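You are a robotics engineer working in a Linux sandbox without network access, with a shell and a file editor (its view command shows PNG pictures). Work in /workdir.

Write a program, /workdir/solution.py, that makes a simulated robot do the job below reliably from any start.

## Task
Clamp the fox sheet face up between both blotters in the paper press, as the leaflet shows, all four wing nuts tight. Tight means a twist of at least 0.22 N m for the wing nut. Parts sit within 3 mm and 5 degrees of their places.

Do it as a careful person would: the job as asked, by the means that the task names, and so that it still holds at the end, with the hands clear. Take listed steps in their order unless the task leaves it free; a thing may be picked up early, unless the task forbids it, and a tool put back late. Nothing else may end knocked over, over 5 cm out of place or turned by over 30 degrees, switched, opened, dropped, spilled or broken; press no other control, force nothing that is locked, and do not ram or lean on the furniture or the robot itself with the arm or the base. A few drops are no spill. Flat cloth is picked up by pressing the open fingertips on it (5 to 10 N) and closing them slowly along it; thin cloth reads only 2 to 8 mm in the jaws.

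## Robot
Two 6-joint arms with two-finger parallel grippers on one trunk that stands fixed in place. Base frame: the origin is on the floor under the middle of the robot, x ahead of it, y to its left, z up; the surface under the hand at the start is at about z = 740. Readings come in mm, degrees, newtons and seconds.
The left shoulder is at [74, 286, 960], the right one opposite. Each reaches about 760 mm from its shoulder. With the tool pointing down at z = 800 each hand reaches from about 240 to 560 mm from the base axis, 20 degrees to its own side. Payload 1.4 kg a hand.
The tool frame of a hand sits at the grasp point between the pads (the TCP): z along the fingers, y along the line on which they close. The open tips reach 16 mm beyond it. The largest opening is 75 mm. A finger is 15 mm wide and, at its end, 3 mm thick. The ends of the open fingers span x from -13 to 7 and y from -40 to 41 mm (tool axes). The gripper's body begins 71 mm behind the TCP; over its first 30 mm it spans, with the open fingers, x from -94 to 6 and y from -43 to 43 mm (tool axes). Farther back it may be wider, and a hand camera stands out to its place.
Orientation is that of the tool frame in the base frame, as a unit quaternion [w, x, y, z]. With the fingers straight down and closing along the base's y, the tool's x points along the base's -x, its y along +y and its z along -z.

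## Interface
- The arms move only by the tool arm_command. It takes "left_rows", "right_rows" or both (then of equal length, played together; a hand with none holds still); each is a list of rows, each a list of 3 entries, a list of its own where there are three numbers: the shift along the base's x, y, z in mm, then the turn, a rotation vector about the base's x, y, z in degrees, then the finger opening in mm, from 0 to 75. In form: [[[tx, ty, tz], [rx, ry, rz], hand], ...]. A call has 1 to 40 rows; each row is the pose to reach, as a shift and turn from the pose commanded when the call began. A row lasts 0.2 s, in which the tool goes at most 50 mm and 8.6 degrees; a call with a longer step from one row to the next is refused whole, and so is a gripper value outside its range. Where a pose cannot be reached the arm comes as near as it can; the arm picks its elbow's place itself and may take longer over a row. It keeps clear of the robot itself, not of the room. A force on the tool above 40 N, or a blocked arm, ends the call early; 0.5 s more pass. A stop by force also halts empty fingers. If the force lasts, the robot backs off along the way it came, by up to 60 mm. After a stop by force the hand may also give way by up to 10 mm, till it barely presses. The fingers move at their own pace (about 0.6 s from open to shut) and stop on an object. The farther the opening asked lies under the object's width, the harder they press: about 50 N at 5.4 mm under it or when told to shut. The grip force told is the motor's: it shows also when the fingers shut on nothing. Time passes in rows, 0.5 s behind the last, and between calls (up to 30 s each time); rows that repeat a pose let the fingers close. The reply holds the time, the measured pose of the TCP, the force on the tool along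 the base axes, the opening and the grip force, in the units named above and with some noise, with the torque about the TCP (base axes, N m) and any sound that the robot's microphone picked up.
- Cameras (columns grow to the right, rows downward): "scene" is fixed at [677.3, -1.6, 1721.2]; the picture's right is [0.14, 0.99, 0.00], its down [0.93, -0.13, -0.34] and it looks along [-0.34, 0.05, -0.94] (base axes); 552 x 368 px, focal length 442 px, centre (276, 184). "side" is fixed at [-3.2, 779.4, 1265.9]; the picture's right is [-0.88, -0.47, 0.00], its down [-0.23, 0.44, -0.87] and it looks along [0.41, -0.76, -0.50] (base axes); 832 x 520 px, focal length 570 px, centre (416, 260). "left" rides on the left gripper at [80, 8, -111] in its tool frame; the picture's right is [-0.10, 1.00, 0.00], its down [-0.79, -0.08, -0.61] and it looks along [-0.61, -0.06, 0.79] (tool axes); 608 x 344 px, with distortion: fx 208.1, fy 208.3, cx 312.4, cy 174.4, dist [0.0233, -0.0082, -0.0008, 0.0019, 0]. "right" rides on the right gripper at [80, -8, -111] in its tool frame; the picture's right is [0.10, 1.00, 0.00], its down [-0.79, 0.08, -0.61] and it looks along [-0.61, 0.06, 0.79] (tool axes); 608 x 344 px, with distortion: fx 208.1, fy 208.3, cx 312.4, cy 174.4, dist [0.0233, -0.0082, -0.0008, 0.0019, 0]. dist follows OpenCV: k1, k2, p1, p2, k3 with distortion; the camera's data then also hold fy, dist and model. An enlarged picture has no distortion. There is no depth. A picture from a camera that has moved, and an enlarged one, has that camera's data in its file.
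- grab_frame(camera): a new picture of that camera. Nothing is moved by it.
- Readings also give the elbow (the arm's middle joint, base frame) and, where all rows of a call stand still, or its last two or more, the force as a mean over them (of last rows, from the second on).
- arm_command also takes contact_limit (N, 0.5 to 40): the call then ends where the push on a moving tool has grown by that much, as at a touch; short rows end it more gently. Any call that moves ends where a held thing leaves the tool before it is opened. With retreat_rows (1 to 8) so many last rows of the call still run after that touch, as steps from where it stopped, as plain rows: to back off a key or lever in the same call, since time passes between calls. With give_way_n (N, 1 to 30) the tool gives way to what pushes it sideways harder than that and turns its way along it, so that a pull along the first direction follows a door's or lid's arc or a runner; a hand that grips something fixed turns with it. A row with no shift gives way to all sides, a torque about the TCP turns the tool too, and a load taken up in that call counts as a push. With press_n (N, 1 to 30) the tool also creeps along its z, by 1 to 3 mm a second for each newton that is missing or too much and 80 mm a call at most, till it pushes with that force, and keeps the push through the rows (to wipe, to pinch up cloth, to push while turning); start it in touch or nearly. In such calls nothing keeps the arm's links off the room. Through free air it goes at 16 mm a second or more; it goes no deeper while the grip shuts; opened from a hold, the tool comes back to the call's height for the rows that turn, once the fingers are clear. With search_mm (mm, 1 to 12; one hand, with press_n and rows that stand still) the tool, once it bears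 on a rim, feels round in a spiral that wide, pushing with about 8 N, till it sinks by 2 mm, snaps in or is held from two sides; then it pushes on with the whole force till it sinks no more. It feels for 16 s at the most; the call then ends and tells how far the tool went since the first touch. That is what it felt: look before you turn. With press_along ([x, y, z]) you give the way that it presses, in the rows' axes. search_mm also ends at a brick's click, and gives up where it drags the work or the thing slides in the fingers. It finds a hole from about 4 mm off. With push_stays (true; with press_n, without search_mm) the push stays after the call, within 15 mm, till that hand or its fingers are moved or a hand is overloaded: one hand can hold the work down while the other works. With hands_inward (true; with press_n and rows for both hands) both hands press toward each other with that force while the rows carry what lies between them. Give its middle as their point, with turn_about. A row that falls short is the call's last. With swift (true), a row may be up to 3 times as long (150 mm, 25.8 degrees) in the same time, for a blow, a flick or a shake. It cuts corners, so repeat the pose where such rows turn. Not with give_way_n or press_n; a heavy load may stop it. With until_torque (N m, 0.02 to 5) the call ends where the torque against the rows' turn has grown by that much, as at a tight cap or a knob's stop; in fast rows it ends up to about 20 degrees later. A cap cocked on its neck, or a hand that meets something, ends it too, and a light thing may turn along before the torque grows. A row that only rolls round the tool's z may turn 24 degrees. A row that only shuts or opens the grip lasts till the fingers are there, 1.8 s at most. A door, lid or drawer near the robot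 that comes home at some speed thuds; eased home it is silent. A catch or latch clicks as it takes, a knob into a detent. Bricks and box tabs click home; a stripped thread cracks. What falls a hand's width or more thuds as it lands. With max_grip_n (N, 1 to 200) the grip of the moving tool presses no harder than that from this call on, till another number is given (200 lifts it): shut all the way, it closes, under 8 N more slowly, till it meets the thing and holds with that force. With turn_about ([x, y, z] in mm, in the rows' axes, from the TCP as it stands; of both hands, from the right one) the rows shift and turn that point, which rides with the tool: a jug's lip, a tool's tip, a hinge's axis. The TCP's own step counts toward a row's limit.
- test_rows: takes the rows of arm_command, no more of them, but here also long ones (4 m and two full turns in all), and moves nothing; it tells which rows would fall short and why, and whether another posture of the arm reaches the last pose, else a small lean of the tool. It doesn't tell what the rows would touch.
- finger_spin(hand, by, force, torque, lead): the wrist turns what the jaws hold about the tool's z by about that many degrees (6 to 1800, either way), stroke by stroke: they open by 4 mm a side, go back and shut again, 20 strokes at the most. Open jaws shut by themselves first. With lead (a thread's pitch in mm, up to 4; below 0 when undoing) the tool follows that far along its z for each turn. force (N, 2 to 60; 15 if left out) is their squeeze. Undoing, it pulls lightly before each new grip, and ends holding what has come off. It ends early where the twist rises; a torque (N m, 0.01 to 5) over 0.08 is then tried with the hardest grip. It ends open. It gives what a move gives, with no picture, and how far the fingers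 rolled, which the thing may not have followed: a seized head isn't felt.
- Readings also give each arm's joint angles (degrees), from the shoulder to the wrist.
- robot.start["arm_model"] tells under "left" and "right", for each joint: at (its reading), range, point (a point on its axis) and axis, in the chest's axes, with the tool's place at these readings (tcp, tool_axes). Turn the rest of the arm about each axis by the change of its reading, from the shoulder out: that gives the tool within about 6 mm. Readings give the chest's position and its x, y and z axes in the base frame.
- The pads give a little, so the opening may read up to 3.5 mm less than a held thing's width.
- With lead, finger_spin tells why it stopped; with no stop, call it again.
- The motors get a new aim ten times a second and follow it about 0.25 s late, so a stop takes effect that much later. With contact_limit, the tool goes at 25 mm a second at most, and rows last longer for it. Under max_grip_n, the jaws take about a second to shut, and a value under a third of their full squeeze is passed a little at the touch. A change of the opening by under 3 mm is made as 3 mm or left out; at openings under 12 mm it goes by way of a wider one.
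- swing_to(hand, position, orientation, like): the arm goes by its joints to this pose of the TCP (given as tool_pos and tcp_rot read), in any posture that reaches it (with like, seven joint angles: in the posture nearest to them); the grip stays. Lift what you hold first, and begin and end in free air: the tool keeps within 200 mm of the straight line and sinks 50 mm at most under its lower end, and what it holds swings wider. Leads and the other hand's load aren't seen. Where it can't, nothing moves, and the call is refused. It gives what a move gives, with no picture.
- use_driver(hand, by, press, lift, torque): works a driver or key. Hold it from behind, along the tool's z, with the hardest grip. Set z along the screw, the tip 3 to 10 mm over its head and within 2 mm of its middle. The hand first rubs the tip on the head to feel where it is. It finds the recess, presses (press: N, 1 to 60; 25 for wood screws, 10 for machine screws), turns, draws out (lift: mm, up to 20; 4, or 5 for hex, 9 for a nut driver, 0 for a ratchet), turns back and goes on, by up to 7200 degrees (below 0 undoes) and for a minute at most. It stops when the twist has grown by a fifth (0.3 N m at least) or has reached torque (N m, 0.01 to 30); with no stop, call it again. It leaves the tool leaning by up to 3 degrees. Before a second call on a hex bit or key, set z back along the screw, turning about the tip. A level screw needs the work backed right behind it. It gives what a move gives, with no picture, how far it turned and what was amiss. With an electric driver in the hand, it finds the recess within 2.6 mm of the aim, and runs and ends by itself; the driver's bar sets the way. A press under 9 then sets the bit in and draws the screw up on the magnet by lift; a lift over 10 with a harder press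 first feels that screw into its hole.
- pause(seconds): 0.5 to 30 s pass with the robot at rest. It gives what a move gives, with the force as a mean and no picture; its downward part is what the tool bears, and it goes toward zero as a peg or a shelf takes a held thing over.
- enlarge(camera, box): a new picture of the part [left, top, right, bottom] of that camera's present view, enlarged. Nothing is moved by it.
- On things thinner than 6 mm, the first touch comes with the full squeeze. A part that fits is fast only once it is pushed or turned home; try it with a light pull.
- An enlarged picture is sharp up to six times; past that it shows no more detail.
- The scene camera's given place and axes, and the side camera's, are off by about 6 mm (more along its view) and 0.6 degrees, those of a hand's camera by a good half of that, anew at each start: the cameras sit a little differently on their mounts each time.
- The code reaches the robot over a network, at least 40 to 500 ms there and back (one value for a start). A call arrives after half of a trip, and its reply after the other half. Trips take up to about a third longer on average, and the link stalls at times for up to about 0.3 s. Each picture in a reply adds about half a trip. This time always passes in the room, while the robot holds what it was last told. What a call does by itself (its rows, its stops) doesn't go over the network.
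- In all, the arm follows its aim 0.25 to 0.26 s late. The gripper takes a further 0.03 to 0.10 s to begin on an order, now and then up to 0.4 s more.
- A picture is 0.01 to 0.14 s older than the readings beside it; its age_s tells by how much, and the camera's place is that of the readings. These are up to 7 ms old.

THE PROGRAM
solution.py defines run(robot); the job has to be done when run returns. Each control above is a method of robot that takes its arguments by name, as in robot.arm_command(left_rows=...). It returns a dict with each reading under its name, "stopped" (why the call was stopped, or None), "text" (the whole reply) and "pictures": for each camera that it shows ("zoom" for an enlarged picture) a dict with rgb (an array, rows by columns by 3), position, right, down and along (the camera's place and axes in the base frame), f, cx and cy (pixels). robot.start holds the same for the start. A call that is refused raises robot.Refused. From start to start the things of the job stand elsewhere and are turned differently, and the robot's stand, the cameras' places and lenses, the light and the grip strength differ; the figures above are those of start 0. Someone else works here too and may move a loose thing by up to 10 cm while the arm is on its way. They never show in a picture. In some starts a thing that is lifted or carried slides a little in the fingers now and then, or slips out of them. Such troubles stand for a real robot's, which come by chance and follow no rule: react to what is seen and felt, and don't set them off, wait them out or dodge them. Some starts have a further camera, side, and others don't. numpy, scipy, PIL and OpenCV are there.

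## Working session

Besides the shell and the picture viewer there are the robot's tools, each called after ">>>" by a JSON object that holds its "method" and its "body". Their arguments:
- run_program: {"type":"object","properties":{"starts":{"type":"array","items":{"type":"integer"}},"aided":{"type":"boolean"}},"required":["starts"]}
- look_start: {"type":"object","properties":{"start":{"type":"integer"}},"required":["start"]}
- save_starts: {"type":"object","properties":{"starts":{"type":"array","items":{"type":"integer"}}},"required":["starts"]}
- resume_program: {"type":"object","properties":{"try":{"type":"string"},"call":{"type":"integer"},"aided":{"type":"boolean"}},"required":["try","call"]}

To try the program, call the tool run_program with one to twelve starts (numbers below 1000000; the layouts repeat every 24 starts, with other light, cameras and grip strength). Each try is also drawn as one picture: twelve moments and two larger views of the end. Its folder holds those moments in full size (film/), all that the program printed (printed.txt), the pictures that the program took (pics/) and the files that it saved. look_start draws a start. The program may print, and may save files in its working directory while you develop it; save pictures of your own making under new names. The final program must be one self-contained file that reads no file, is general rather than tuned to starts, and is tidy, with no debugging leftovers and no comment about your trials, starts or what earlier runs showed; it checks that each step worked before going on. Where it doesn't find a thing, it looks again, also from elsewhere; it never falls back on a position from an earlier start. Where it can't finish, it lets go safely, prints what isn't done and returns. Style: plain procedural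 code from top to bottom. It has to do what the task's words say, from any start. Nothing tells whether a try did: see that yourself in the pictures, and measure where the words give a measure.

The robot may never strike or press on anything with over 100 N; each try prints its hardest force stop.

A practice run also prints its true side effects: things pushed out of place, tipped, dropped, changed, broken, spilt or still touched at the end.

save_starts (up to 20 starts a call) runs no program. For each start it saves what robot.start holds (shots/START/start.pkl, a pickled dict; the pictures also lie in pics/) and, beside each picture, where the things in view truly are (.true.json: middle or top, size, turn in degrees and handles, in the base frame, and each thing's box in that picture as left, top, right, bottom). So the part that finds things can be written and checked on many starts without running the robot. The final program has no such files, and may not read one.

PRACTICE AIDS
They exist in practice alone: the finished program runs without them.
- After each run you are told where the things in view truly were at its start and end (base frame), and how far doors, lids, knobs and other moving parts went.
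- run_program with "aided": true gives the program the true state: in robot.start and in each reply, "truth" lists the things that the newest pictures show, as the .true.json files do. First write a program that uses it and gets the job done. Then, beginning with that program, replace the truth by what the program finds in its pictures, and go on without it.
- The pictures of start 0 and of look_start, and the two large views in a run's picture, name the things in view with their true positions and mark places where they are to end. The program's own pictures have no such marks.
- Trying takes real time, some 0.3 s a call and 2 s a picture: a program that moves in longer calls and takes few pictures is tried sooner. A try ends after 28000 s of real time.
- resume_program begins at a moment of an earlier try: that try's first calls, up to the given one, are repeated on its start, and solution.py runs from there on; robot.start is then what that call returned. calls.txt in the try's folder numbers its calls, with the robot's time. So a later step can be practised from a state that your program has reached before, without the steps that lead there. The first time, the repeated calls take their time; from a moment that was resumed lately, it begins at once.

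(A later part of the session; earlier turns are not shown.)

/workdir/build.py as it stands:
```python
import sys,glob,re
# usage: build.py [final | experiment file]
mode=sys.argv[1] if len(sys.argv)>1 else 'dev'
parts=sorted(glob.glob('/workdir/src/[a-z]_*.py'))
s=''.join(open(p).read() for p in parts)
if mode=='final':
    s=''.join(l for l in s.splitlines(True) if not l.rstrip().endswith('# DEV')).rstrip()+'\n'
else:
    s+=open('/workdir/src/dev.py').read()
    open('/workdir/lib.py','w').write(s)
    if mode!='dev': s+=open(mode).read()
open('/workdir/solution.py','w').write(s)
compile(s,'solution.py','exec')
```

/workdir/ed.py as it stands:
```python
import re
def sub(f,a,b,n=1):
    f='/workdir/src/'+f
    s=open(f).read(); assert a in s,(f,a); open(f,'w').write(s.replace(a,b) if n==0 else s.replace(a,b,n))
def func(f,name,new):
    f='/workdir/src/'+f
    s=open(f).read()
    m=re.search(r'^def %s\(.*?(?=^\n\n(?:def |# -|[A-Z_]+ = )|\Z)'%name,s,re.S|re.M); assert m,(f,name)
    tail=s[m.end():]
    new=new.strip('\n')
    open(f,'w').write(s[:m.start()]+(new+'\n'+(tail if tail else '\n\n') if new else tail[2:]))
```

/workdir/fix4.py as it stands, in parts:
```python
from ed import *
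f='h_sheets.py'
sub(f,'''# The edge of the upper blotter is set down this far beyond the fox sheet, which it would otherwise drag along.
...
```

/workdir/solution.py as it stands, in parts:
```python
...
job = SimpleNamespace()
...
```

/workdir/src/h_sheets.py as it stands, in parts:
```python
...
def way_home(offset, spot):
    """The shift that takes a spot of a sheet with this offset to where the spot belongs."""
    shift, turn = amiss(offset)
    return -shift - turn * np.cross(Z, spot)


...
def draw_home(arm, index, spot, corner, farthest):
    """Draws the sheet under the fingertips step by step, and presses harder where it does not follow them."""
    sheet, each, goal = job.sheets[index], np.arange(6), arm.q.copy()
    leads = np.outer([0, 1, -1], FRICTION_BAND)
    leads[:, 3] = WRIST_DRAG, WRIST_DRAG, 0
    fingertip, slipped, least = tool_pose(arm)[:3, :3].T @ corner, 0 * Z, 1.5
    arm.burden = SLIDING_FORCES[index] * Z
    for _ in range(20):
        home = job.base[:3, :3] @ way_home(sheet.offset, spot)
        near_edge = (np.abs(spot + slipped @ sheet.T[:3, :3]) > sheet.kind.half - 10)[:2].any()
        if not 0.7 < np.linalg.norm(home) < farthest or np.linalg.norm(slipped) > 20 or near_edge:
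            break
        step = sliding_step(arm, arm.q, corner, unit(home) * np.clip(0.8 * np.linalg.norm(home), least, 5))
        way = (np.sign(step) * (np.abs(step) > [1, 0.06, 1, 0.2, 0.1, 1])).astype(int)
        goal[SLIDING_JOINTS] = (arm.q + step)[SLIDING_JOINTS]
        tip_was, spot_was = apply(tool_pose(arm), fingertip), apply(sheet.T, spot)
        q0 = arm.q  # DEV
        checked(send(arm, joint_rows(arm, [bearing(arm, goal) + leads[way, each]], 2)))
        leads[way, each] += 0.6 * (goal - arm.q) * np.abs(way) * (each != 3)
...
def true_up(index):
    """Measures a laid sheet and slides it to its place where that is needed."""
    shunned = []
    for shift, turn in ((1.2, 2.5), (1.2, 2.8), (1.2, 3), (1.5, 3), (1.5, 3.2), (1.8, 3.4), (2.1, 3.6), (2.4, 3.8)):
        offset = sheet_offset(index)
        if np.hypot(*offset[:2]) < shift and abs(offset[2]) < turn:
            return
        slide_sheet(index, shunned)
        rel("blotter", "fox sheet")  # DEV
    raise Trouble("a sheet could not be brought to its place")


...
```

```bash
cd /workdir && ls runs/074_start135 | head -30; tail -3 runs/074_start135/printed.txt | cut -c1-300; grep -E "TROUBLE|>> " runs/074_start134/log.txt | grep -v "finger_spin" | cut -c1-220 | head -20
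```

```text
calls.txt
dbg
film
film.png
log.txt
moves.pkl
pics
printed.txt
solution.py
state_cal.pkl
state_down1.pkl
state_down2.pkl
state_down3.pkl
state_down4.pkl
state_laid0.pkl
state_laid1.pkl
state_laid2.pkl
state_plate.pkl
state_sheets.pkl
state_tight.pkl
state_trouble1085.pkl
state_washers.pkl
The press is loaded and its four nuts are tight.
[1162 #659]    >> arm_command stopped in row 7 (right hand): the held thing left the tool; the commanded pose is now the measured one
[2063 #1024]    >> arm_command stopped in row 20 (left hand): the torque grew by the amount asked; the commanded pose is now the measured one
[2088 #1034]    >> arm_command stopped in row 31 (left hand): the torque grew by the amount asked; the commanded pose is now the measured one
[2110 #1045]    >> arm_command stopped in row 22 (left hand): the torque grew by the amount asked; the commanded pose is now the measured one
[2164 #1068]    >> arm_command stopped in row 13 (left hand): the torque grew by the amount asked; the commanded pose is now the measured one
[2177 #1077]    >> arm_command stops so far: 1, the hardest at 48 N | stopped in row 1 (left hand): the force on the tool passed its limit at 48 N (the readings are from after the stop); the commanded pose is now the mea
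[2179 #1078]    >> arm_command stops so far: 1, the hardest at 48 N
[2180 #1079]    >> arm_command stops so far: 1, the hardest at 48 N
[2181 #1080]    >> swing_to stops so far: 1, the hardest at 48 N
[2183 #1081]    >> arm_command stops so far: 1, the hardest at 48 N
[2188 #1082]    >> arm_command stops so far: 1, the hardest at 48 N | stopped in row 13 (left hand): the torque grew by the amount asked; the commanded pose is now the measured one
[2189 #1083]    >> arm_command stops so far: 1, the hardest at 48 N
[2190 #1084]    >> swing_to stops so far: 1, the hardest at 48 N
[2193 #1086]    >> arm_command stops so far: 1, the hardest at 48 N
[2194 #1087]    >> swing_to stops so far: 1, the hardest at 48 N
[2197 #1088]    >> arm_command stops so far: 1, the hardest at 48 N
[2199 #1090]    >> arm_command stops so far: 1, the hardest at 48 N
[2201 #1091]    >> arm_command stops so far: 1, the hardest at 48 N
[2205 #1092]    >> arm_command stops so far: 1, the hardest at 48 N | stopped in row 13 (left hand): the torque grew by the amount asked; the commanded pose is now the measured one
[2206 #1093]    >> arm_command stops so far: 1, the hardest at 48 N
```

```bash
cd /workdir && awk '/^\[2164 #1068\]/,/^\[2190 #1084\]/' runs/074_start134/log.txt | cut -c1-200; sed -n '1072,1079p' runs/074_start134/calls.txt | cut -c1-220; cat src/k_nuts.py
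```

```text
[2164 #1068]    >> arm_command stopped in row 13 (left hand): the torque grew by the amount asked; the commanded pose is now the measured one
[2164 #1068] stroke 98.58 23.49 -0.02 13.80 stopped in row 13 (left hand): the torque grew by the amount asked; the commanded pose is now the measured one
[2166 #1070] regain left True [ 0.35 -0.18  0.   -0.07  0.03 -0.02]
[2166 #1071] sighting 12 [ 0.81  0.17 -0.  ] 0.71
[2166 #1071] 308_washer -1.12 0.85
[2166 #1071] 309_nut -1.50 -56.73 0.62
[2166 #1071] TIGHTEN 2 0.00 True 2.01
[2170 #1073] regain left False [-0.09 -0.07 -0.55 -0.12  0.17 -0.01]
[2174 #1075] sighting 12 [-5.14  0.04 -0.  ] 0.68
[2174 #1075] 310_washer -0.83 0.55
[2174 #1075] 311_washer -0.71 0.60
[2174 #1075] 312_nut -1.07 15.55 0.68
[2177 #1077]    >> arm_command stops so far: 1, the hardest at 48 N | stopped in row 1 (left hand): the force on the tool passed its limit at 48 N (the readings are from after the stop); the commanded
[2177 #1077] hub [-0.93 -1.45  1.89] 2.80
[2179 #1078]    >> arm_command stops so far: 1, the hardest at 48 N
[2180 #1079]    >> arm_command stops so far: 1, the hardest at 48 N
[2181 #1080]    >> swing_to stops so far: 1, the hardest at 48 N
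[2181 #1080] regain left True [ 0.4   0.13  0.24 -0.11  0.03  0.14]
[2183 #1081]    >> arm_command stops so far: 1, the hardest at 48 N
[2183 #1081] hub [-0.33 -1.06 -1.92] 14.70
[2188 #1082]    >> arm_command stops so far: 1, the hardest at 48 N | stopped in row 13 (left hand): the torque grew by the amount asked; the commanded pose is now the measured one
[2188 #1082] stroke 139.28 26.51 0.01 13.80 stopped in row 13 (left hand): the torque grew by the amount asked; the commanded pose is now the measured one
[2189 #1083]    >> arm_command stops so far: 1, the hardest at 48 N
[2190 #1084]    >> swing_to stops so far: 1, the hardest at 48 N
1072 2168.5 s arm_command
1073 2169.6 s swing_to
1074 2173.6 s arm_command
1075 2174.0 s enlarge
1076 2176.0 s arm_command
1077 2177.4 s arm_command
1078 2178.9 s arm_command
1079 2180.2 s arm_command
# ---------------------------------------------------------------- wing nuts

PITCH, NUT_OPENING = 1.25, 56
# The nuts are first left this far over their washers, so that none of them tips the plate.
SLACK = 0.9
TIGHT_TORQUE = 0.36


def middle_yaw(arm, point):
    """The yaw of the hand over the point at which the wrist can turn equally far both ways."""
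    outward = heading(point - arm.root)
    return outward - joints_for(arm, round_hub(point, outward))[0][5]


def spin_room(arm, seat, base=None):
    """The room to spare that the arm has for half-turn strokes at this stud."""
    outward, room = heading(stud_tip(seat, base) - arm.root), 99
    for turn in (0, 90, -90, 45, -45):
        T = on_stud(seat, outward + turn, SPIN_LEAN, base)
        room = min(room, joints_for(arm, shifted(T, 40 * Z))[1], joints_for(arm, T)[1])
        if room < 0 or room_for(arm, T, NUT_OPENING, ["stud", "part", "base", "plate", "handle"], lift=40) < 0:
            return -1
    return room


def spinners(seat):
    """The arms that can turn a nut on this stud, the one with the most room first."""
    rated = [(spin_room(arm, seat), arm) for arm in job.arms]
    return [arm for room, arm in sorted(rated, key=lambda r: -r[0]) if room > 0]


def round_hub(bottom, yaw):
    """The tool pose with the fingers round the hub of a nut whose underside is at this point."""
    return tips_round(bottom + 6 * Z, pointing_down(yaw, SPIN_LEAN), bottom[2] + 3)


def swing(arm, T, axis, degrees, speed=25, **options):
    """Takes the tool from T round the upright line through the point axis."""
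    poses = [turned(T, axis, Z, a) for a in np.linspace(0, degrees, int(abs(degrees) / 12) + 2)[1:]]
    return glide(arm, *poses, speed=speed, **options)


def see_gap(view, nut, level):
    """The middle of the washer's top, which is at this level, and the gap to the nut that is seen over it."""
    view = altered(view, screens=view.screens + [apply(nut, piece) for piece in NUT.body])
    sight, best, enough = nut[:3, 3] - view.T[:3, 3], None, 0.35
    away = unit(sight * [1, 1, 0])
    for aside in (0, 3, -3, 6, -6):
        guess = shifted(flat(*nut[:2, 3], level - 4), aside * away)
        washer, found = best_fit(view, COVERED_WASHER, [guess], 3, [5, 5, 0.02, 0.02, 0.02, 0.02])
        foot = apply(washer, 4 * Z)
        gap = nut[2, 3] - level + sight[2] * ((foot - nut[:3, 3]) @ away) / (sight @ away)
        if -3 < gap < 11 and found > enough:
            best, enough = (foot, gap), found
            show("washer", view, gap, found)  # DEV
        if enough > 0.7:
            break
    if best is None:
        raise Trouble("no washer shows under a nut")
    return best


def see_nut(arm, seat, foot, gap, yaws):
    """Measures a nut on its stud: the middle of the washer's top, the gap between them and the wings' heading."""
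    guesses, sightings = [flat(*foot + gap * Z, yaw) for yaw in yaws], []
    for reach in (12, 26):
        view = hand_view(arm, [foot - 8 * Z, foot + 30 * Z], reach + 16)
        sightings.append((view,) + locate(view, NUT, guesses, reach, [10, 10, 0.02, 0.02, 0.02, 8]))
        log("sighting", reach, sightings[-1][1][:3, 3] - foot, sightings[-1][2])  # DEV
        if sightings[-1][2] > 0.45:
            break
    view, nut, found = max(sightings, key=lambda sighting: sighting[2])
    if found < 0.3:
        raise Trouble("a nut does not stand on its stud as it should")
    foot, gap = see_gap(view, nut, foot[2])
    nut, found = best_fit(view, NUT, [pose(nut[:3, :3], foot + gap * Z)], 1.5, [0.1, 0.1, 3, 0.02, 0.02, 5])
    show("nut", view, nut[2, 3] - foot[2], heading(nut[:3, 0]), found)  # DEV
    gap = np.clip(nut[2, 3] - foot[2], 0, 10)
    seat.nut.T = flat(*stud_tip(seat) + (gap - bare_length(seat)) * Z, heading(nut[:3, 0]))
    return foot, gap, heading(nut[:3, 0])


def check_studs():
    """Looks with the fixed camera whether a washer or a nut has stayed on a stud or has left it."""
    for seat in job.seats:
        tip = stud_tip(seat)
        view = scene_view(tip, 40)
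        rings = np.array([circle(tip + 10 * Z, radius, 48)[0] for radius in (11, 13, 15, 17)])
        brass = brassy(sample(view.image, project(view, rings))).reshape(8, -1).mean(0).max()
        show("census", view, seat.index, brass)  # DEV
        if not seat.washer and washer_is_on(view, seat, tip):
            seat.washer = new_part(WASHER, washer_place(seat, tip), "on")
            job.washers.append(seat.washer)
        elif seat.washer and not seat.nut and brass > 0.25:
            seat.nut = new_part(NUT, flat(*tip - 3 * Z), "on")
            job.nuts.append(seat.nut)
        elif seat.nut and not seat.down and brass < 0.1:
            seat.nut.state, seat.nut = "loose", None


def start_nut(arm, seat):
    """Sets the held nut on the stud, gives it half a turn and tries with a light pull that the thread has taken."""
    yaw = middle_yaw(arm, stud_tip(seat)) + 90
    for tip in touch_downs(arm, seat, yaw):
        checked(swing(arm, holding_over(arm, tip, yaw, -9), tip, -180, 18))
        checked(glide(arm, holding_over(arm, tip, yaw - 180, 7), speed=4))
        log("pull", gap_over(arm, tip), arm.force)  # DEV
        if gap_over(arm, tip)[2] < 2.5 and arm.force[2] < -2.5:
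            break
        checked(glide(arm, holding_over(arm, tip, yaw - 180, 12), speed=4))
        checked(swing(arm, holding_over(arm, tip, yaw - 180, 12), tip, 180))
    checked(send(arm, [forward(arm, arm.q)]))
    seat.nut = arm.held
    let_go(arm, NUT_OPENING, "on")


def wings_at(arm, foot, wings):
    """The yaw that lines the fingers up with the wings, and how far the wrist can turn on from there."""
    middle = middle_yaw(arm, foot)
    ahead = 18 + wrap(wings - middle - 18, 180)
    return middle + ahead, ahead + 108


def come_to_nut(arm, seat):
    """Brings the open fingers to a nut on its stud and measures it."""
    foot = stud_tip(seat) - bare_length(seat) * Z
    gap, wings = seat.nut.T[2, 3] - foot[2], heading(seat.nut.T[:3, 0])
    if np.linalg.norm(tool_pose(arm)[:3, 3] - foot) > 45:
        travel(arm, shifted(round_hub(foot + gap * Z, wings_at(arm, foot, wings)[0]), 26 * Z), NUT_OPENING)
    return see_nut(arm, seat, foot, gap, wings + np.arange(0, 180, 15))


def shut_round(arm, T, width):
    """Shuts the fingers at T on a hub or a stud; goes higher where they meet the washer and lower where they miss."""
    opening = arm.opening
    for _ in range(4):
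        settle(arm, T, 1.5, 3)
        gap = fingers(arm, 0)
        log("hub", between(T, tool_pose(arm))[:3], gap)  # DEV
        if width - 4 < gap < width + 2:
            return T
        fingers(arm, opening)
        T = shifted(T, (tool_pose(arm)[2, 3] - T[2, 3] + (3 if gap > width else -3)) * Z)
        checked(glide(arm, T, speed=5))
    raise Trouble("the fingers did not close on a nut or a stud as they should")


def take_hub(arm, bottom, yaw):
    """Turns the open fingers round the stud to the yaw and shuts them on the nut's hub."""
    T, here, outward = round_hub(bottom, yaw), tool_pose(arm), heading(bottom - arm.root)
    start = outward + wrap(heading(-here[:3, 0]) - outward)
    height = (here[2, 3] - T[2, 3]) * (here[2, 3] - T[2, 3] > 8)
    if abs(yaw - start) > 3:
        checked(swing(arm, shifted(round_hub(bottom, start), height * Z), bottom, yaw - start))
    if height:
        checked(glide(arm, T, speed=10))
    return shut_round(arm, T, 16)


def turn_nut(arm, bottom, wings, degrees, torque, speed):
    """Turns a nut in strokes by the degrees or up to the torque; tells whether the torque stopped it."""
    while degrees > 20:
        yaw, travel_left = wings_at(arm, bottom, wings)
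        stroke = min(degrees, 180, travel_left)
        reply = swing(arm, take_hub(arm, bottom, yaw), bottom, -stroke, speed, until_torque=torque)
        log("stroke", stroke, wrap(yaw - heading(-tool_pose(arm)[:3, 0]) - 90) + 90, arm.torque[2], arm.gap, reply["stopped"])  # DEV
        fingers(arm, NUT_OPENING)
        if reply["stopped"]:
            regain(arm)
            return True
        bottom, wings, degrees = bottom - stroke * PITCH / 360 * Z, yaw - stroke + 1, degrees - stroke
    return False


def run_down(arm, seat):
    """Turns a started nut down until it is close over its washer."""
    for _ in range(5):
        foot, gap, wings = come_to_nut(arm, seat)
        degrees = (gap - SLACK) / PITCH * 360
        seat.down = degrees < 90
        if seat.down:
            break
        turn_nut(arm, foot + gap * Z, wings, min(degrees, 1260), 0.2, 25)
    checked(rise(arm, 35))
    if not seat.down:
        raise Trouble("a nut does not run down")


def tighten(arm, seat):
    """Turns a nut by half a turn at the most; tells whether it got tight and how far it went."""
    foot, gap, wings = come_to_nut(arm, seat)
    tight = turn_nut(arm, foot + gap * Z, wings, 180, TIGHT_TORQUE, 7.5)
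    went = (wings - see_nut(arm, seat, foot, gap, wings + np.arange(0, 180, 15))[2] + 10) % 180 - 10
    log("TIGHTEN", seat.index, gap, tight, went)  # DEV
    checked(rise(arm, 35))
    return tight, went
```

```bash
cd /workdir && cat > fix5.py <<'EOF'
from ed import *
f='h_sheets.py'
sub(f,'''    for _ in range(20):
        home = job.base[:3, :3] @ way_home(sheet.offset, spot)
''','''    for near_enough in np.linspace(0.7, 1.6, 20):
        home = job.base[:3, :3] @ way_home(sheet.offset, spot)
''')
sub(f,'if not 0.7 < np.linalg.norm(home) < farthest','if not near_enough < np.linalg.norm(home) < farthest')
sub(f,'((1.2, 2.5), (1.2, 2.8), (1.2, 3), (1.5, 3), (1.5, 3.2), (1.8, 3.4), (2.1, 3.6), (2.4, 3.8))','((1.2, 2.5), (1.4, 2.8), (1.5, 3), (1.7, 3.2), (1.8, 3.4), (2, 3.5), (2.2, 3.6), (2.4, 3.8))')
EOF
python3 fix5.py && python3 build.py final && python3 lint.py 1 && cp solution.py final_076.py && cp -r src src_bak_076 && python3 build.py && tail -8 solution.py
```

```text
unused top: ['run']
dups []
undefined: []
attrs never read set()
3049 lines; >120: 0
        T = turned(forward(arm, c0), forward(arm, q0)[:3, 3], Z, -1.2 * k)
        send(arm, [T, T, T])
        out.append((round(float(q0[5] - arm.q[5]), 1), round(float(arm.torque[2]), 2)))
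        if arm.torque[2] > 0.6: break
    log('PROBE', seat.index, out)
    send(arm, [forward(arm, arm.q)]); fingers(arm, NUT_OPENING)
    log('PROBE went', wings - see_nut(arm, seat, foot, gap, wings + np.arange(0, 180, 15))[2])
    rise(arm, 35)
```

>>> {"method": "run_program", "body": {"starts": [138,139,140,141,142,143,145,146,147,148,150,151]}}

```text
start 138: the program ran to its end; ended at 1903 s after 1172 calls; force stops 0; side effects: none; picture: runs/076_start138/film.png
truly, at the start (base frame, mm): press base middle [508.0, 150.0, 776.0], turned -90.0 degrees; blotter middle [533.0, -108.0, 815.0], turned 90.0 degrees; fox sheet middle [533.0, -61.0, 805.0], turned -90.0 degrees; blotter middle [533.0, -158.0, 815.0], turned 90.0 degrees; press plate middle [523.0, 405.0, 767.0], turned -90.0 degrees; spacer washer middle [342.0, 367.0, 752.0], turned -121.0 degrees; spacer washer middle [503.0, 537.0, 752.0], turned 112.0 degrees; spacer washer middle [324.0, 220.0, 750.0], turned -84.0 degrees; spacer washer middle [393.0, 529.0, 752.0], turned -25.0 degrees; wing nut middle [378.0, 5.0, 756.0], turned 72.0 degrees; wing nut middle [376.0, -72.0, 758.0], turned 175.0 degrees; wing nut middle [376.0, -134.0, 758.0], turned -170.0 degrees; wing nut middle [376.0, -196.0, 758.0], turned -155.0 degrees; press drawing board middle [488.0, 150.0, 744.0], turned -90.0 degrees; sheet holder middle [533.0, -110.0, 762.0], turned -90.0 degrees
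truly, at the end (base frame, mm): press base middle [511.0, 152.0, 775.0], turned -91.0 degrees; blotter middle [511.0, 152.0, 770.0], turned -91.0 degrees; fox sheet middle [511.0, 152.0, 771.0], turned -91.0 degrees; blotter middle [511.0, 150.0, 773.0], turned -90.0 degrees; press plate middle [511.0, 151.0, 793.0], turned -91.0 degrees; spacer washer middle [610.0, 224.0, 791.0], turned -162.0 degrees; spacer washer middle [414.0, 228.0, 789.0], turned 63.0 degrees; spacer washer middle [607.0, 75.0, 791.0], turned -54.0 degrees; spacer washer middle [412.0, 78.0, 789.0], turned -101.0 degrees; wing nut middle [414.0, 228.0, 803.0], turned -116.0 degrees; wing nut middle [610.0, 225.0, 805.0], turned -111.0 degrees; wing nut middle [608.0, 75.0, 805.0], turned -147.0 degrees; wing nut middle [412.0, 78.0, 803.0], turned 178.0 degrees
The press is loaded and its four nuts are tight.

start 139: the program ran to its end; ended at 2008 s after 1139 calls; force stops 0; side effects: none; picture: runs/076_start139/film.png
truly, at the start (base frame, mm): press base middle [458.0, 50.0, 776.0], turned -90.0 degrees; blotter middle [483.0, -208.0, 815.0], turned 90.0 degrees; fox sheet middle [483.0, -161.0, 805.0], turned -90.0 degrees; blotter middle [483.0, -258.0, 815.0], turned 90.0 degrees; press plate middle [519.0, 295.0, 767.0], turned 2.0 degrees; spacer washer middle [386.0, 428.0, 752.0], turned 63.0 degrees; spacer washer middle [303.0, 426.0, 752.0], turned 31.0 degrees; spacer washer middle [341.0, 184.0, 752.0], turned -142.0 degrees; spacer washer middle [275.0, 193.0, 750.0], turned 136.0 degrees; wing nut middle [326.0, -110.0, 758.0], turned 160.0 degrees; wing nut middle [326.0, -172.0, 758.0], turned 175.0 degrees; wing nut middle [326.0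, -234.0, 758.0], turned -170.0 degrees; wing nut middle [312.0, -315.0, 756.0], turned -179.0 degrees; sheet holder middle [483.0, -210.0, 762.0], turned -90.0 degrees; press drawing board middle [438.0, 50.0, 744.0], turned -90.0 degrees
truly, at the end (base frame, mm): press base middle [461.0, 51.0, 775.0], turned -90.0 degrees; blotter middle [460.0, 51.0, 770.0], turned -90.0 degrees; fox sheet middle [460.0, 50.0, 771.0], turned -91.0 degrees; blotter middle [460.0, 49.0, 773.0], turned -90.0 degrees; press plate middle [461.0, 50.0, 793.0], turned 90.0 degrees; spacer washer middle [363.0, 126.0, 788.0], turned 11.0 degrees; spacer washer middle [559.0, 125.0, 791.0], turned 8.0 degrees; spacer washer middle [362.0, -24.0, 788.0], turned 93.0 degrees; spacer washer middle [558.0, -25.0, 791.0], turned -29.0 degrees; wing nut middle [559.0, -24.0, 805.0], turned -127.0 degrees; wing nut middle [363.0, -24.0, 803.0], turned -38.0 degrees; wing nut middle [559.0, 126.0, 805.0], turned 7.0 degrees; wing nut middle [363.0, 126.0, 803.0], turned 37.0 degrees; folded shirt middle [403.0, -695.0, 771.0], turned -89.0 degrees; folded shirt middle [413.0, -691.0, 750.0], turned -91.0 degrees
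The press is loaded and its four nuts are tight.

start 140: the program ran to its end; ended at 2347 s after 1256 calls; force stops 0; side effects: none; picture: runs/076_start140/film.png
truly, at the start (base frame, mm): press base middle [466.0, 19.0, 776.0], turned -89.0 degrees; blotter middle [483.0, -208.0, 815.0], turned 90.0 degrees; fox sheet middle [483.0, -161.0, 805.0], turned -90.0 degrees; blotter middle [483.0, -258.0, 815.0], turned 90.0 degrees; press plate middle [481.0, 369.0, 767.0], turned -177.0 degrees; spacer washer middle [274.0, 245.0, 750.0], turned 97.0 degrees; spacer washer middle [493.0, 209.0, 752.0], turned 146.0 degrees; spacer washer middle [447.0, 212.0, 752.0], turned -120.0 degrees; spacer washer middle [326.0, 214.0, 752.0], turned 162.0 degrees; wing nut middle [326.0, -110.0, 758.0], turned 160.0 degrees; wing nut middle [326.0, -172.0, 758.0], turned 175.0 degrees; wing nut middle [309.0, -216.0, 756.0], turned -65.0 degrees; wing nut middle [327.0, -280.0, 756.0], turned -84.0 degrees; sheet holder middle [483.0, -210.0, 762.0], turned -90.0 degrees; press drawing board middle [438.0, 50.0, 744.0], turned -90.0 degrees
truly, at the end (base frame, mm): press base middle [467.0, 16.0, 776.0], turned -90.0 degrees; blotter middle [468.0, 17.0, 771.0], turned -90.0 degrees; fox sheet middle [469.0, 15.0, 772.0], turned -89.0 degrees; blotter middle [470.0, 14.0, 774.0], turned -91.0 degrees; press plate middle [467.0, 15.0, 794.0], turned 91.0 degrees; spacer washer middle [566.0, -58.0, 791.0], turned 90.0 degrees; spacer washer middle [371.0, -60.0, 791.0], turned 94.0 degrees; spacer washer middle [368.0, 90.0, 791.0], turned -146.0 degrees; spacer washer middle [564.0, 92.0, 791.0], turned 179.0 degrees; wing nut middle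 [565.0, 92.0, 805.0], turned -148.0 degrees; wing nut middle [370.0, -60.0, 805.0], turned -33.0 degrees; wing nut middle [566.0, -58.0, 805.0], turned 126.0 degrees; wing nut middle [369.0, 90.0, 805.0], turned 56.0 degrees; folded shirt middle [403.0, -695.0, 771.0], turned -89.0 degrees; folded shirt middle [413.0, -691.0, 750.0], turned -91.0 degrees
The press is loaded and its four nuts are tight.

start 141: the program ran to its end; ended at 2176 s after 1241 calls; force stops 0; side effects: none; picture: runs/076_start141/film.png
truly, at the start (base frame, mm): press base middle [558.0, 50.0, 776.0], turned -90.0 degrees; blotter middle [583.0, -208.0, 815.0], turned 90.0 degrees; fox sheet middle [583.0, -161.0, 805.0], turned -90.0 degrees; blotter middle [583.0, -258.0, 815.0], turned 90.0 degrees; press plate middle [540.0, 258.0, 767.0], turned 92.0 degrees; spacer washer middle [469.0, 449.0, 750.0], turned -118.0 degrees; spacer washer middle [396.0, 437.0, 752.0], turned 159.0 degrees; spacer washer middle [397.0, 74.0, 752.0], turned 99.0 degrees; spacer washer middle [530.0, 449.0, 750.0], turned -57.0 degrees; wing nut middle [426.0, -110.0, 758.0], turned 160.0 degrees; wing nut middle [425.0, -189.0, 756.0], turned 91.0 degrees; wing nut middle [426.0, -234.0, 758.0], turned -170.0 degrees; wing nut middle [426.0, -296.0, 758.0], turned -155.0 degrees; folded shirt middle [503.0, -695.0, 771.0], turned -89.0 degrees; folded shirt middle [513.0, -691.0, 750.0], turned -91.0 degrees
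truly, at the end (base frame, mm): press base middle [563.0, 49.0, 775.0], turned -91.0 degrees; blotter middle [562.0, 50.0, 770.0], turned -91.0 degrees; fox sheet middle [563.0, 48.0, 771.0], turned -89.0 degrees; blotter middle [563.0, 49.0, 773.0], turned -89.0 degrees; press plate middle [562.0, 49.0, 793.0], turned 90.0 degrees; spacer washer middle [661.0, 123.0, 791.0], turned 164.0 degrees; spacer washer middle [466.0, 126.0, 789.0], turned 84.0 degrees; spacer washer middle [464.0, -24.0, 789.0], turned -4.0 degrees; spacer washer middle [660.0, -27.0, 791.0], turned 171.0 degrees; wing nut middle [661.0, 123.0, 805.0], turned -94.0 degrees; wing nut middle [465.0, 125.0, 803.0], turned -100.0 degrees; wing nut middle [463.0, -25.0, 803.0], turned -123.0 degrees; wing nut middle [659.0, -27.0, 805.0], turned -116.0 degrees
A part shifted in the fingers as it was set down.
The press is loaded and its four nuts are tight.

start 142: the program ran to its end; ended at 2525 s after 1708 calls; force stops 0; side effects: none; picture: runs/076_start142/film.png
truly, at the start (base frame, mm): press base middle [433.0, 144.0, 776.0], turned 179.0 degrees; blotter middle [483.0, -108.0, 815.0], turned 90.0 degrees; fox sheet middle [483.0, -61.0, 805.0], turned -90.0 degrees; blotter middle [483.0, -158.0, 815.0], turned 90.0 degrees; press plate middle [498.0, 431.0, 767.0], turned -170.0 degrees; spacer washer middle [325.0, 481.0, 752.0], turned -121.0 degrees; spacer washer middle [351.0, 336.0, 752.0], turned 56.0 degrees; spacer washer middle [300.0, 223.0, 752.0], turned -87.0 degrees; spacer washer middle [274.0, 388.0, 750.0], turned 90.0 degrees; wing nut middle [334.0, -39.0, 756.0], turned -6.0 degrees; wing nut middle [326.0, -72.0, 758.0],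 turned 175.0 degrees; wing nut middle [326.0, -134.0, 758.0], turned -170.0 degrees; wing nut middle [326.0, -180.0, 756.0], turned -162.0 degrees; press drawing board middle [438.0, 150.0, 744.0], turned -90.0 degrees; folded shirt middle [403.0, -595.0, 771.0], turned -89.0 degrees; folded shirt middle [413.0, -591.0, 750.0], turned -91.0 degrees
truly, at the end (base frame, mm): press base middle [432.0, 147.0, 776.0], turned 179.0 degrees; blotter middle [431.0, 147.0, 771.0], turned 176.0 degrees; fox sheet middle [433.0, 145.0, 772.0], turned 179.0 degrees; blotter middle [433.0, 146.0, 774.0], turned 178.0 degrees; press plate middle [432.0, 146.0, 794.0], turned -1.0 degrees; spacer washer middle [356.0, 49.0, 791.0], turned 155.0 degrees; spacer washer middle [508.0, 243.0, 791.0], turned 31.0 degrees; spacer washer middle [358.0, 245.0, 791.0], turned 18.0 degrees; spacer washer middle [506.0, 47.0, 791.0], turned 49.0 degrees; wing nut middle [356.0, 50.0, 805.0], turned 24.0 degrees; wing nut middle [506.0, 48.0, 805.0], turned -122.0 degrees; wing nut middle [358.0, 245.0, 805.0], turned -142.0 degrees; wing nut middle [508.0, 244.0, 805.0], turned -114.0 degrees; folded shirt middle [403.0, -595.0, 771.0], turned -89.0 degrees; folded shirt middle [413.0, -591.0, 750.0], turned -91.0 degrees
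The press is loaded and its four nuts are tight.

start 143: the program ran to its end; ended at 2019 s after 1101 calls; force stops 0; side effects: none; picture: runs/076_start143/film.png
truly, at the start (base frame, mm): press base middle [532.0, 166.0, 776.0], turned 75.0 degrees; blotter middle [583.0, -108.0, 815.0], turned 90.0 degrees; fox sheet middle [583.0, -61.0, 805.0], turned -90.0 degrees; blotter middle [583.0, -158.0, 815.0], turned 90.0 degrees; press plate middle [573.0, 405.0, 767.0], turned -90.0 degrees; spacer washer middle [392.0, 496.0, 752.0], turned 5.0 degrees; spacer washer middle [461.0, 531.0, 752.0], turned -157.0 degrees; spacer washer middle [405.0, 366.0, 752.0], turned -55.0 degrees; spacer washer middle [417.0, 419.0, 752.0], turned 179.0 degrees; wing nut middle [426.0, -10.0, 758.0], turned 160.0 degrees; wing nut middle [426.0, -72.0, 758.0], turned 175.0 degrees; wing nut middle [426.0, -134.0, 758.0], turned -170.0 degrees; wing nut middle [442.0, -212.0, 756.0], turned 35.0 degrees; folded shirt middle [503.0, -594.0, 771.0], turned -89.0 degrees; folded shirt middle [513.0, -590.0, 750.0], turned -91.0 degrees; press drawing board middle [538.0, 150.0, 744.0], turned -90.0 degrees
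truly, at the end (base frame, mm): press base middle [537.0, 166.0, 775.0], turned 76.0 degrees; blotter middle [537.0, 167.0, 770.0], turned -103.0 degrees; fox sheet middle [537.0, 167.0, 771.0], turned -104.0 degrees; blotter middle [537.0, 167.0, 773.0], turned -104.0 degrees; press plate middle [536.0, 165.0, 793.0], turned -104.0 degrees; spacer washer middle [459.0, 262.0, 789.0], turned -42.0 degrees; spacer washer middle [649.0, 216.0, 791.0], turned 179.0 degrees; spacer washer middle [424.0, 117.0, 788.0], turned -77.0 degrees; spacer washer middle [614.0, 70.0, 791.0], turned 135.0 degrees; wing nut middle [424.0, 116.0, 803.0], turned -169.0 degrees; wing nut middle [650.0, 216.0, 805.0], turned -128.0 degrees; wing nut middle [459.0, 262.0, 803.0], turned -148.0 degrees; wing nut middle [614.0, 70.0, 805.0], turned 42.0 degrees
The press is loaded and its four nuts are tight.

start 145: the program ran to its end; ended at 1969 s after 1094 calls; force stops 0; side effects: none; picture: runs/076_start145/film.png
truly, at the start (base frame, mm): press base middle [508.0, 200.0, 776.0], turned -90.0 degrees; blotter middle [533.0, -58.0, 815.0], turned 90.0 degrees; fox sheet middle [533.0, -11.0, 805.0], turned -90.0 degrees; blotter middle [533.0, -108.0, 815.0], turned 90.0 degrees; press plate middle [523.0, 455.0, 767.0], turned -90.0 degrees; spacer washer middle [474.0, 327.0, 752.0], turned 33.0 degrees; spacer washer middle [334.0, 592.0, 752.0], turned -153.0 degrees; spacer washer middle [394.0, 600.0, 749.0], turned 162.0 degrees; spacer washer middle [375.0, 382.0, 752.0], turned -24.0 degrees; wing nut middle [376.0, 40.0, 758.0], turned 160.0 degrees; wing nut middle [370.0, 0.0, 756.0], turned 20.0 degrees; wing nut middle [376.0,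 -84.0, 758.0], turned -170.0 degrees; wing nut middle [387.0, -160.0, 756.0], turned 90.0 degrees; folded shirt middle [453.0, -545.0, 771.0], turned -89.0 degrees; folded shirt middle [463.0, -540.0, 750.0], turned -91.0 degrees; press drawing board middle [488.0, 200.0, 744.0], turned -90.0 degrees
truly, at the end (base frame, mm): press base middle [514.0, 199.0, 776.0], turned -90.0 degrees; blotter middle [513.0, 199.0, 771.0], turned -91.0 degrees; fox sheet middle [513.0, 198.0, 772.0], turned -92.0 degrees; blotter middle [515.0, 200.0, 774.0], turned -90.0 degrees; press plate middle [515.0, 199.0, 794.0], turned -90.0 degrees; spacer washer middle [416.0, 125.0, 791.0], turned -79.0 degrees; spacer washer middle [417.0, 274.0, 791.0], turned 154.0 degrees; spacer washer middle [611.0, 124.0, 791.0], turned 41.0 degrees; spacer washer middle [613.0, 273.0, 791.0], turned -53.0 degrees; wing nut middle [415.0, 125.0, 805.0], turned -166.0 degrees; wing nut middle [416.0, 275.0, 805.0], turned -129.0 degrees; wing nut middle [612.0, 273.0, 805.0], turned -126.0 degrees; wing nut middle [611.0, 123.0, 805.0], turned -139.0 degrees
The press is loaded and its four nuts are tight.

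start 146: the program ran to its end; ended at 1968 s after 1100 calls; force stops 0; side effects: none; picture: runs/076_start146/film.png
truly, at the start (base frame, mm): press base middle [508.0, 200.0, 776.0], turned -90.0 degrees; blotter middle [533.0, -58.0, 815.0], turned 90.0 degrees; fox sheet middle [533.0, -11.0, 805.0], turned -90.0 degrees; blotter middle [533.0, -108.0, 815.0], turned 90.0 degrees; press plate middle [539.0, 542.0, 767.0], turned 0.0 degrees; spacer washer middle [341.0, 211.0, 752.0], turned 87.0 degrees; spacer washer middle [355.0, 321.0, 752.0], turned -81.0 degrees; spacer washer middle [375.0, 427.0, 752.0], turned 71.0 degrees; spacer washer middle [332.0, 544.0, 752.0], turned -70.0 degrees; wing nut middle [377.0, 20.0, 756.0], turned 148.0 degrees; wing nut middle [376.0, -22.0, 758.0], turned 175.0 degrees; wing nut middle [369.0, -100.0, 756.0], turned 14.0 degrees; wing nut middle [376.0, -146.0, 758.0], turned -155.0 degrees; folded shirt middle [453.0, -545.0, 771.0], turned -89.0 degrees; folded shirt middle [463.0, -541.0, 750.0], turned -91.0 degrees; press drawing board middle [488.0, 200.0, 744.0], turned -90.0 degrees
truly, at the end (base frame, mm): press base middle [514.0, 203.0, 776.0], turned -90.0 degrees; blotter middle [515.0, 203.0, 771.0], turned -90.0 degrees; fox sheet middle [515.0, 202.0, 772.0], turned -91.0 degrees; blotter middle [515.0, 201.0, 774.0], turned -92.0 degrees; press plate middle [515.0, 203.0, 794.0], turned -90.0 degrees; spacer washer middle [416.0, 276.0, 791.0], turned -152.0 degrees; spacer washer middle [417.0, 126.0, 791.0], turned 166.0 degrees; spacer washer middle [611.0, 279.0, 791.0], turned 52.0 degrees; spacer washer middle [613.0, 129.0, 791.0], turned -129.0 degrees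; wing nut middle [417.0, 127.0, 805.0], turned -140.0 degrees; wing nut middle [612.0, 278.0, 805.0], turned -113.0 degrees; wing nut middle [416.0, 277.0, 805.0], turned 78.0 degrees; wing nut middle [613.0, 128.0, 805.0], turned -132.0 degrees; folded shirt middle [453.0, -545.0, 771.0], turned -89.0 degrees
The press is loaded and its four nuts are tight.

start 147: the program ran to its end; ended at 2108 s after 1165 calls; force stops 0; side effects: none; picture: runs/076_start147/film.png
truly, at the start (base frame, mm): press base middle [558.0, 150.0, 776.0], turned -90.0 degrees; blotter middle [583.0, -108.0, 815.0], turned 90.0 degrees; fox sheet middle [583.0, -61.0, 805.0], turned -90.0 degrees; blotter middle [583.0, -158.0, 815.0], turned 90.0 degrees; press plate middle [597.0, 409.0, 767.0], turned -86.0 degrees; spacer washer middle [384.0, 523.0, 752.0], turned -89.0 degrees; spacer washer middle [381.0, 188.0, 752.0], turned 137.0 degrees; spacer washer middle [374.0, 274.0, 750.0], turned 17.0 degrees; spacer washer middle [536.0, 539.0, 752.0], turned 101.0 degrees; wing nut middle [426.0, -10.0, 758.0], turned 160.0 degrees; wing nut middle [438.0, -86.0, 756.0], turned 70.0 degrees; wing nut middle [442.0, -142.0, 756.0], turned -55.0 degrees; wing nut middle [426.0, -196.0, 758.0], turned -155.0 degrees; press drawing board middle [538.0, 150.0, 744.0], turned -90.0 degrees; folded shirt middle [503.0, -594.0, 771.0], turned -89.0 degrees; folded shirt middle [513.0, -590.0, 750.0], turned -91.0 degrees
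truly, at the end (base frame, mm): press base middle [561.0, 150.0, 775.0], turned -91.0 degrees; blotter middle [561.0, 150.0, 770.0], turned -91.0 degrees; fox sheet middle [561.0, 148.0, 771.0], turned -91.0 degrees; blotter middle [561.0, 150.0, 773.0], turned -91.0 degrees; press plate middle [560.0, 151.0, 793.0], turned -91.0 degrees; spacer washer middle [465.0, 228.0, 789.0], turned -127.0 degrees; spacer washer middle [461.0, 78.0, 789.0], turned 128.0 degrees; spacer washer middle [661.0, 222.0, 791.0], turned 28.0 degrees; spacer washer middle [657.0, 73.0, 791.0], turned 66.0 degrees; wing nut middle [661.0, 223.0, 805.0], turned -154.0 degrees; wing nut middle [461.0, 77.0, 803.0], turned -150.0 degrees; wing nut middle [465.0, 227.0, 803.0], turned -40.0 degrees; wing nut middle [657.0, 73.0, 805.0], turned -134.0 degrees
The press is loaded and its four nuts are tight.

start 148: the program ran to its end; ended at 1889 s after 1148 calls; force stops 0; side effects: none; picture: runs/076_start148/film.png
truly, at the start (base frame, mm): press base middle [508.0, 150.0, 776.0], turned -90.0 degrees; blotter middle [533.0, -108.0, 815.0], turned 90.0 degrees; fox sheet middle [533.0, -61.0, 805.0], turned -90.0 degrees; blotter middle [533.0, -158.0, 815.0], turned 90.0 degrees; press plate middle [533.0, 407.0, 767.0], turned 83.0 degrees; spacer washer middle [339.0, 289.0, 752.0], turned -62.0 degrees; spacer washer middle [377.0, 518.0, 752.0], turned 159.0 degrees; spacer washer middle [324.0, 164.0, 750.0], turned -43.0 degrees; spacer washer middle [608.0, 272.0, 752.0], turned 99.0 degrees; wing nut middle [376.0, -10.0, 758.0], turned 160.0 degrees; wing nut middle [376.0, -72.0, 758.0], turned 175.0 degrees; wing nut middle [376.0, -134.0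, 758.0], turned -170.0 degrees; wing nut middle [376.0, -196.0, 758.0], turned -155.0 degrees; press drawing board middle [488.0, 150.0, 744.0], turned -90.0 degrees; folded shirt middle [453.0, -595.0, 771.0], turned -89.0 degrees; folded shirt middle [463.0, -591.0, 750.0], turned -91.0 degrees
truly, at the end (base frame, mm): press base middle [516.0, 160.0, 775.0], turned -92.0 degrees; blotter middle [515.0, 159.0, 770.0], turned -91.0 degrees; fox sheet middle [516.0, 158.0, 771.0], turned -92.0 degrees; blotter middle [517.0, 159.0, 773.0], turned -92.0 degrees; press plate middle [515.0, 159.0, 793.0], turned 88.0 degrees; spacer washer middle [415.0, 88.0, 789.0], turned 23.0 degrees; spacer washer middle [419.0, 238.0, 789.0], turned 119.0 degrees; spacer washer middle [611.0, 82.0, 791.0], turned -3.0 degrees; spacer washer middle [615.0, 232.0, 791.0], turned 149.0 degrees; wing nut middle [415.0, 87.0, 803.0], turned -122.0 degrees; wing nut middle [615.0, 232.0, 805.0], turned -140.0 degrees; wing nut middle [419.0, 237.0, 803.0], turned -107.0 degrees; wing nut middle [611.0, 82.0, 805.0], turned -156.0 degrees
The press is loaded and its four nuts are tight.

start 150: the program ran to its end; ended at 1765 s after 1073 calls; force stops 0; side effects: none; picture: runs/076_start150/film.png
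truly, at the start (base frame, mm): press base middle [508.0, 0.0, 776.0], turned -90.0 degrees; blotter middle [533.0, -258.0, 815.0], turned 90.0 degrees; fox sheet middle [533.0, -211.0, 805.0], turned -90.0 degrees; blotter middle [533.0, -308.0, 815.0], turned 90.0 degrees; press plate middle [523.0, 255.0, 767.0], turned -90.0 degrees; spacer washer middle [344.0, 128.0, 752.0], turned 7.0 degrees; spacer washer middle [440.0, 132.0, 752.0], turned 25.0 degrees; spacer washer middle [504.0, 379.0, 752.0], turned -63.0 degrees; spacer washer middle [360.0, 392.0, 752.0], turned -139.0 degrees; wing nut middle [394.0, -150.0, 756.0], turned -165.0 degrees; wing nut middle [376.0, -222.0, 758.0], turned 175.0 degrees; wing nut middle [376.0, -284.0, 758.0], turned -170.0 degrees; wing nut middle [376.0, -346.0, 758.0], turned -155.0 degrees; press drawing board middle [488.0, 0.0, 744.0], turned -90.0 degrees; sheet holder middle [533.0, -260.0, 762.0], turned -90.0 degrees
truly, at the end (base frame, mm): press base middle [385.0, 148.0, 775.0], turned -105.0 degrees; blotter middle [384.0, 147.0, 770.0], turned -105.0 degrees; fox sheet middle [385.0, 147.0, 771.0], turned -105.0 degrees; blotter middle [386.0, 148.0, 773.0], turned -105.0 degrees; press plate middle [385.0, 149.0, 793.0], turned -105.0 degrees; spacer washer middle [270.0, 102.0, 788.0], turned -34.0 degrees; spacer washer middle [309.0, 246.0, 789.0], turned -78.0 degrees; spacer washer middle [498.0, 195.0, 792.0], turned -7.0 degrees; spacer washer middle [459.0, 50.0, 791.0], turned 133.0 degrees; wing nut middle [498.0, 195.0, 806.0], turned 86.0 degrees; wing nut middle [332.0, 238.0, 792.0], turned -112.0 degrees; wing nut middle [376.0, -284.0, 758.0], turned -170.0 degrees; wing nut middle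 [270.0, 101.0, 803.0], turned -18.0 degrees
Not done: putting on the nuts, tightening the nuts, looking at the press, sliding the press back to its place (a nut does not stand on its stud as it should).

start 151: the program ran to its end; ended at 2020 s after 1209 calls; force stops 0; side effects: none; picture: runs/076_start151/film.png
truly, at the start (base frame, mm): press base middle [508.0, 100.0, 776.0], turned -90.0 degrees; blotter middle [533.0, -158.0, 815.0], turned 90.0 degrees; fox sheet middle [533.0, -111.0, 805.0], turned -90.0 degrees; blotter middle [533.0, -208.0, 815.0], turned 90.0 degrees; press plate middle [523.0, 355.0, 767.0], turned -90.0 degrees; spacer washer middle [374.0, 312.0, 752.0], turned 1.0 degrees; spacer washer middle [324.0, 112.0, 750.0], turned 152.0 degrees; spacer washer middle [345.0, 413.0, 752.0], turned -150.0 degrees; spacer washer middle [440.0, 502.0, 749.0], turned 115.0 degrees; wing nut middle [376.0, -60.0, 758.0], turned 160.0 degrees; wing nut middle [376.0, -122.0, 758.0], turned 175.0 degrees; wing nut middle [365.0, -194.0, 756.0], turned -120.0 degrees; wing nut middle [364.0, -241.0, 756.0], turned -21.0 degrees; sheet holder middle [533.0, -160.0, 762.0], turned -90.0 degrees; press drawing board middle [488.0, 100.0, 744.0], turned -90.0 degrees
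truly, at the end (base frame, mm): press base middle [515.0, 101.0, 775.0], turned -91.0 degrees; blotter middle [514.0, 101.0, 770.0], turned -91.0 degrees; fox sheet middle [515.0, 100.0, 771.0], turned -92.0 degrees; blotter middle [515.0, 100.0, 773.0], turned -91.0 degrees; press plate middle [514.0, 101.0, 793.0], turned -91.0 degrees; spacer washer middle [415.0, 27.0, 789.0], turned -40.0 degrees; spacer washer middle [613.0, 175.0, 791.0], turned -150.0 degrees; spacer washer middle [418.0, 177.0, 789.0], turned -178.0 degrees; spacer washer middle [612.0, 25.0, 791.0], turned 6.0 degrees; wing nut middle [614.0, 174.0, 805.0], turned -138.0 degrees; wing nut middle [415.0, 27.0, 803.0], turned -22.0 degrees; wing nut middle [611.0, 24.0, 805.0], turned -155.0 degrees; wing nut middle [418.0, 177.0, 803.0], turned -125.0 degrees
The press is loaded and its four nuts are tight.
```

```bash
cd /workdir; grep -c TROUBLE runs/076_start*/log.txt | tr '\n' ' '; echo; grep -h TROUBLE runs/076_start*/log.txt | cut -c1-150; echo; grep -n "TROUBLE" runs/076_start150/log.txt | head -2
```

```text
runs/076_start138/log.txt:0 runs/076_start139/log.txt:2 runs/076_start140/log.txt:1 runs/076_start141/log.txt:1 runs/076_start142/log.txt:2 runs/076_start143/log.txt:0 runs/076_start145/log.txt:0 runs/076_start146/log.txt:0 runs/076_start147/log.txt:0 runs/076_start148/log.txt:1 runs/076_start150/log.txt:16 runs/076_start151/log.txt:2 
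[430 #336] TROUBLE put_washers Slip('the arm was stopped: stopped in row 6 (left hand): the held thing left the tool; the commanded pose is now the me
[650 #516] TROUBLE put_nuts Slip('the arm was stopped: stopped in row 19 (right hand): the held thing left the tool; the commanded pose is now the mea
[517 #341] TROUBLE lay_plate Trouble('the plate does not go on the studs') 
[373 #278] TROUBLE lay_plate Trouble('the fingers did not close on the part as they should') 
[453 #373] TROUBLE stack_sheets Trouble('a sheet could not be brought to its place') 
[759 #628] TROUBLE stack_sheets Trouble('a sheet could not be brought to its place') 
[408 #344] TROUBLE put_washers Trouble('a part is not where it was seen') 
[543 #339] TROUBLE put_washers Trouble('a washer did not stay on its stud') 
[663 #425] TROUBLE put_washers Trouble('a stud is not where it was seen') 
[808 #524] TROUBLE put_washers Trouble('a stud is not where it was seen') 
[1436 #818] TROUBLE put_nuts Trouble('a stud is not where it was seen') 
[1464 #840] TROUBLE put_nuts Trouble('a nut does not stand on its stud as it should') 
[1491 #861] TROUBLE put_nuts Trouble('a nut does not stand on its stud as it should') 
[1517 #882] TROUBLE put_nuts Trouble('a nut does not stand on its stud as it should') 
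[1544 #903] TROUBLE put_nuts Trouble('a nut does not stand on its stud as it should') 
[1570 #924] TROUBLE put_nuts Trouble('a nut does not stand on its stud as it should') 
[1597 #945] TROUBLE put_nuts Trouble('a nut does not stand on its stud as it should') 
[1624 #966] TROUBLE put_nuts Trouble('a nut does not stand on its stud as it should') 
[1651 #987] TROUBLE put_nuts Trouble('a nut does not stand on its stud as it should') 
[1677 #1008] TROUBLE put_nuts Trouble('a nut does not stand on its stud as it should') 
[1704 #1029] TROUBLE put_nuts Trouble('a nut does not stand on its stud as it should') 
[1731 #1050] TROUBLE put_nuts Trouble('a nut does not stand on its stud as it should') 
[1758 #1071] TROUBLE put_nuts Trouble('a nut does not stand on its stud as it should') 
[981 #676] TROUBLE put_nuts Trouble('the fingers did not close on the part as they should') 
[1270 #833] TROUBLE put_nuts Slip('the arm was stopped: stopped in row 18 (right hand): the held thing left the tool; the commanded pose is now the me

276:[543 #339] TROUBLE put_washers Trouble('a washer did not stay on its stud') 
359:[663 #425] TROUBLE put_washers Trouble('a stud is not where it was seen') 
```

```bash
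cd /workdir && grep -E "snapshot|_laid|slide with|slid \[|covered|TROUBLE" runs/076_start140/log.txt | awk '/_laid/{last=$0;next} {if(last!="")print last; last=""; print}' | cut -c1-140 | head -60
```

```text
[96 #66] snapshot cal
[139 #90] snapshot laid0
[139 #92] 030_laid 0 [-1.57  0.53  0.  ] 0.98 120
[139 #92] slide with right [ 50. -17.] 0.00 [ 0.38  0.27 -0.88] [ 29.13  48.27  -0.87 -75.46   2.01 -98.93] [-1.57  0.53  0.  ]
[188 #136] 049_laid 0 [-1.42  0.38  0.  ] 0.98 93
[188 #136] slid [-1.42  0.38  0.  ] 3.50 4.00
[203 #143] 051_laid 0 [-0.57  0.9   0.09] 0.97 120
[244 #165] snapshot laid1
[244 #167] 058_laid 1 [-1.15  2.3  -0.18] 0.97 120
[244 #167] slide with right [  0. -34.] 0.60 [ 0.51  0.39 -0.77] [  28.4    38.21   24.22 -102.44    4.72  -72.75] [-1.15  2.3  -0.18]
[275 #188] 066_laid 1 [-0.7   0.25 -0.27] 0.98 99
[275 #188] slid [-0.7   0.25 -0.27] 1.83 1.50
[288 #197] 069_laid 0 [-0.57  1.05  0.09] 0.96 120
[330 #220] snapshot laid2
[330 #222] 076_laid 2 [-2.87  1.53 -1.73] 0.83 120
[330 #222] slide with right [ 50. -34.] 0.11 [ 0.47  0.31 -0.83] [ 27.32  43.92  10.93 -88.93   2.81 -98.94] [-2.87  1.53 -1.73]
[362 #247] 086_laid 2 [ 0.08 -0.27 -2.06] 1.00 96
[362 #247] slid [ 0.08 -0.27 -2.06] 0.96 1.50
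[375 #254] 088_laid 2 [ 0.4  -0.1  -1.91] 0.99 120
[375 #255] 089_covered [1.09 1.05 1.   0.99]
[375 #255] snapshot sheets
[517 #341] TROUBLE lay_plate Trouble('the plate does not go on the studs') 
[517 #341] snapshot trouble341
[614 #406] snapshot plate
[923 #636] snapshot washers
[1118 #710] snapshot down1
[1306 #782] snapshot down2
[1572 #905] snapshot down3
[1860 #1041] snapshot down4
[2264 #1209] snapshot tight
```

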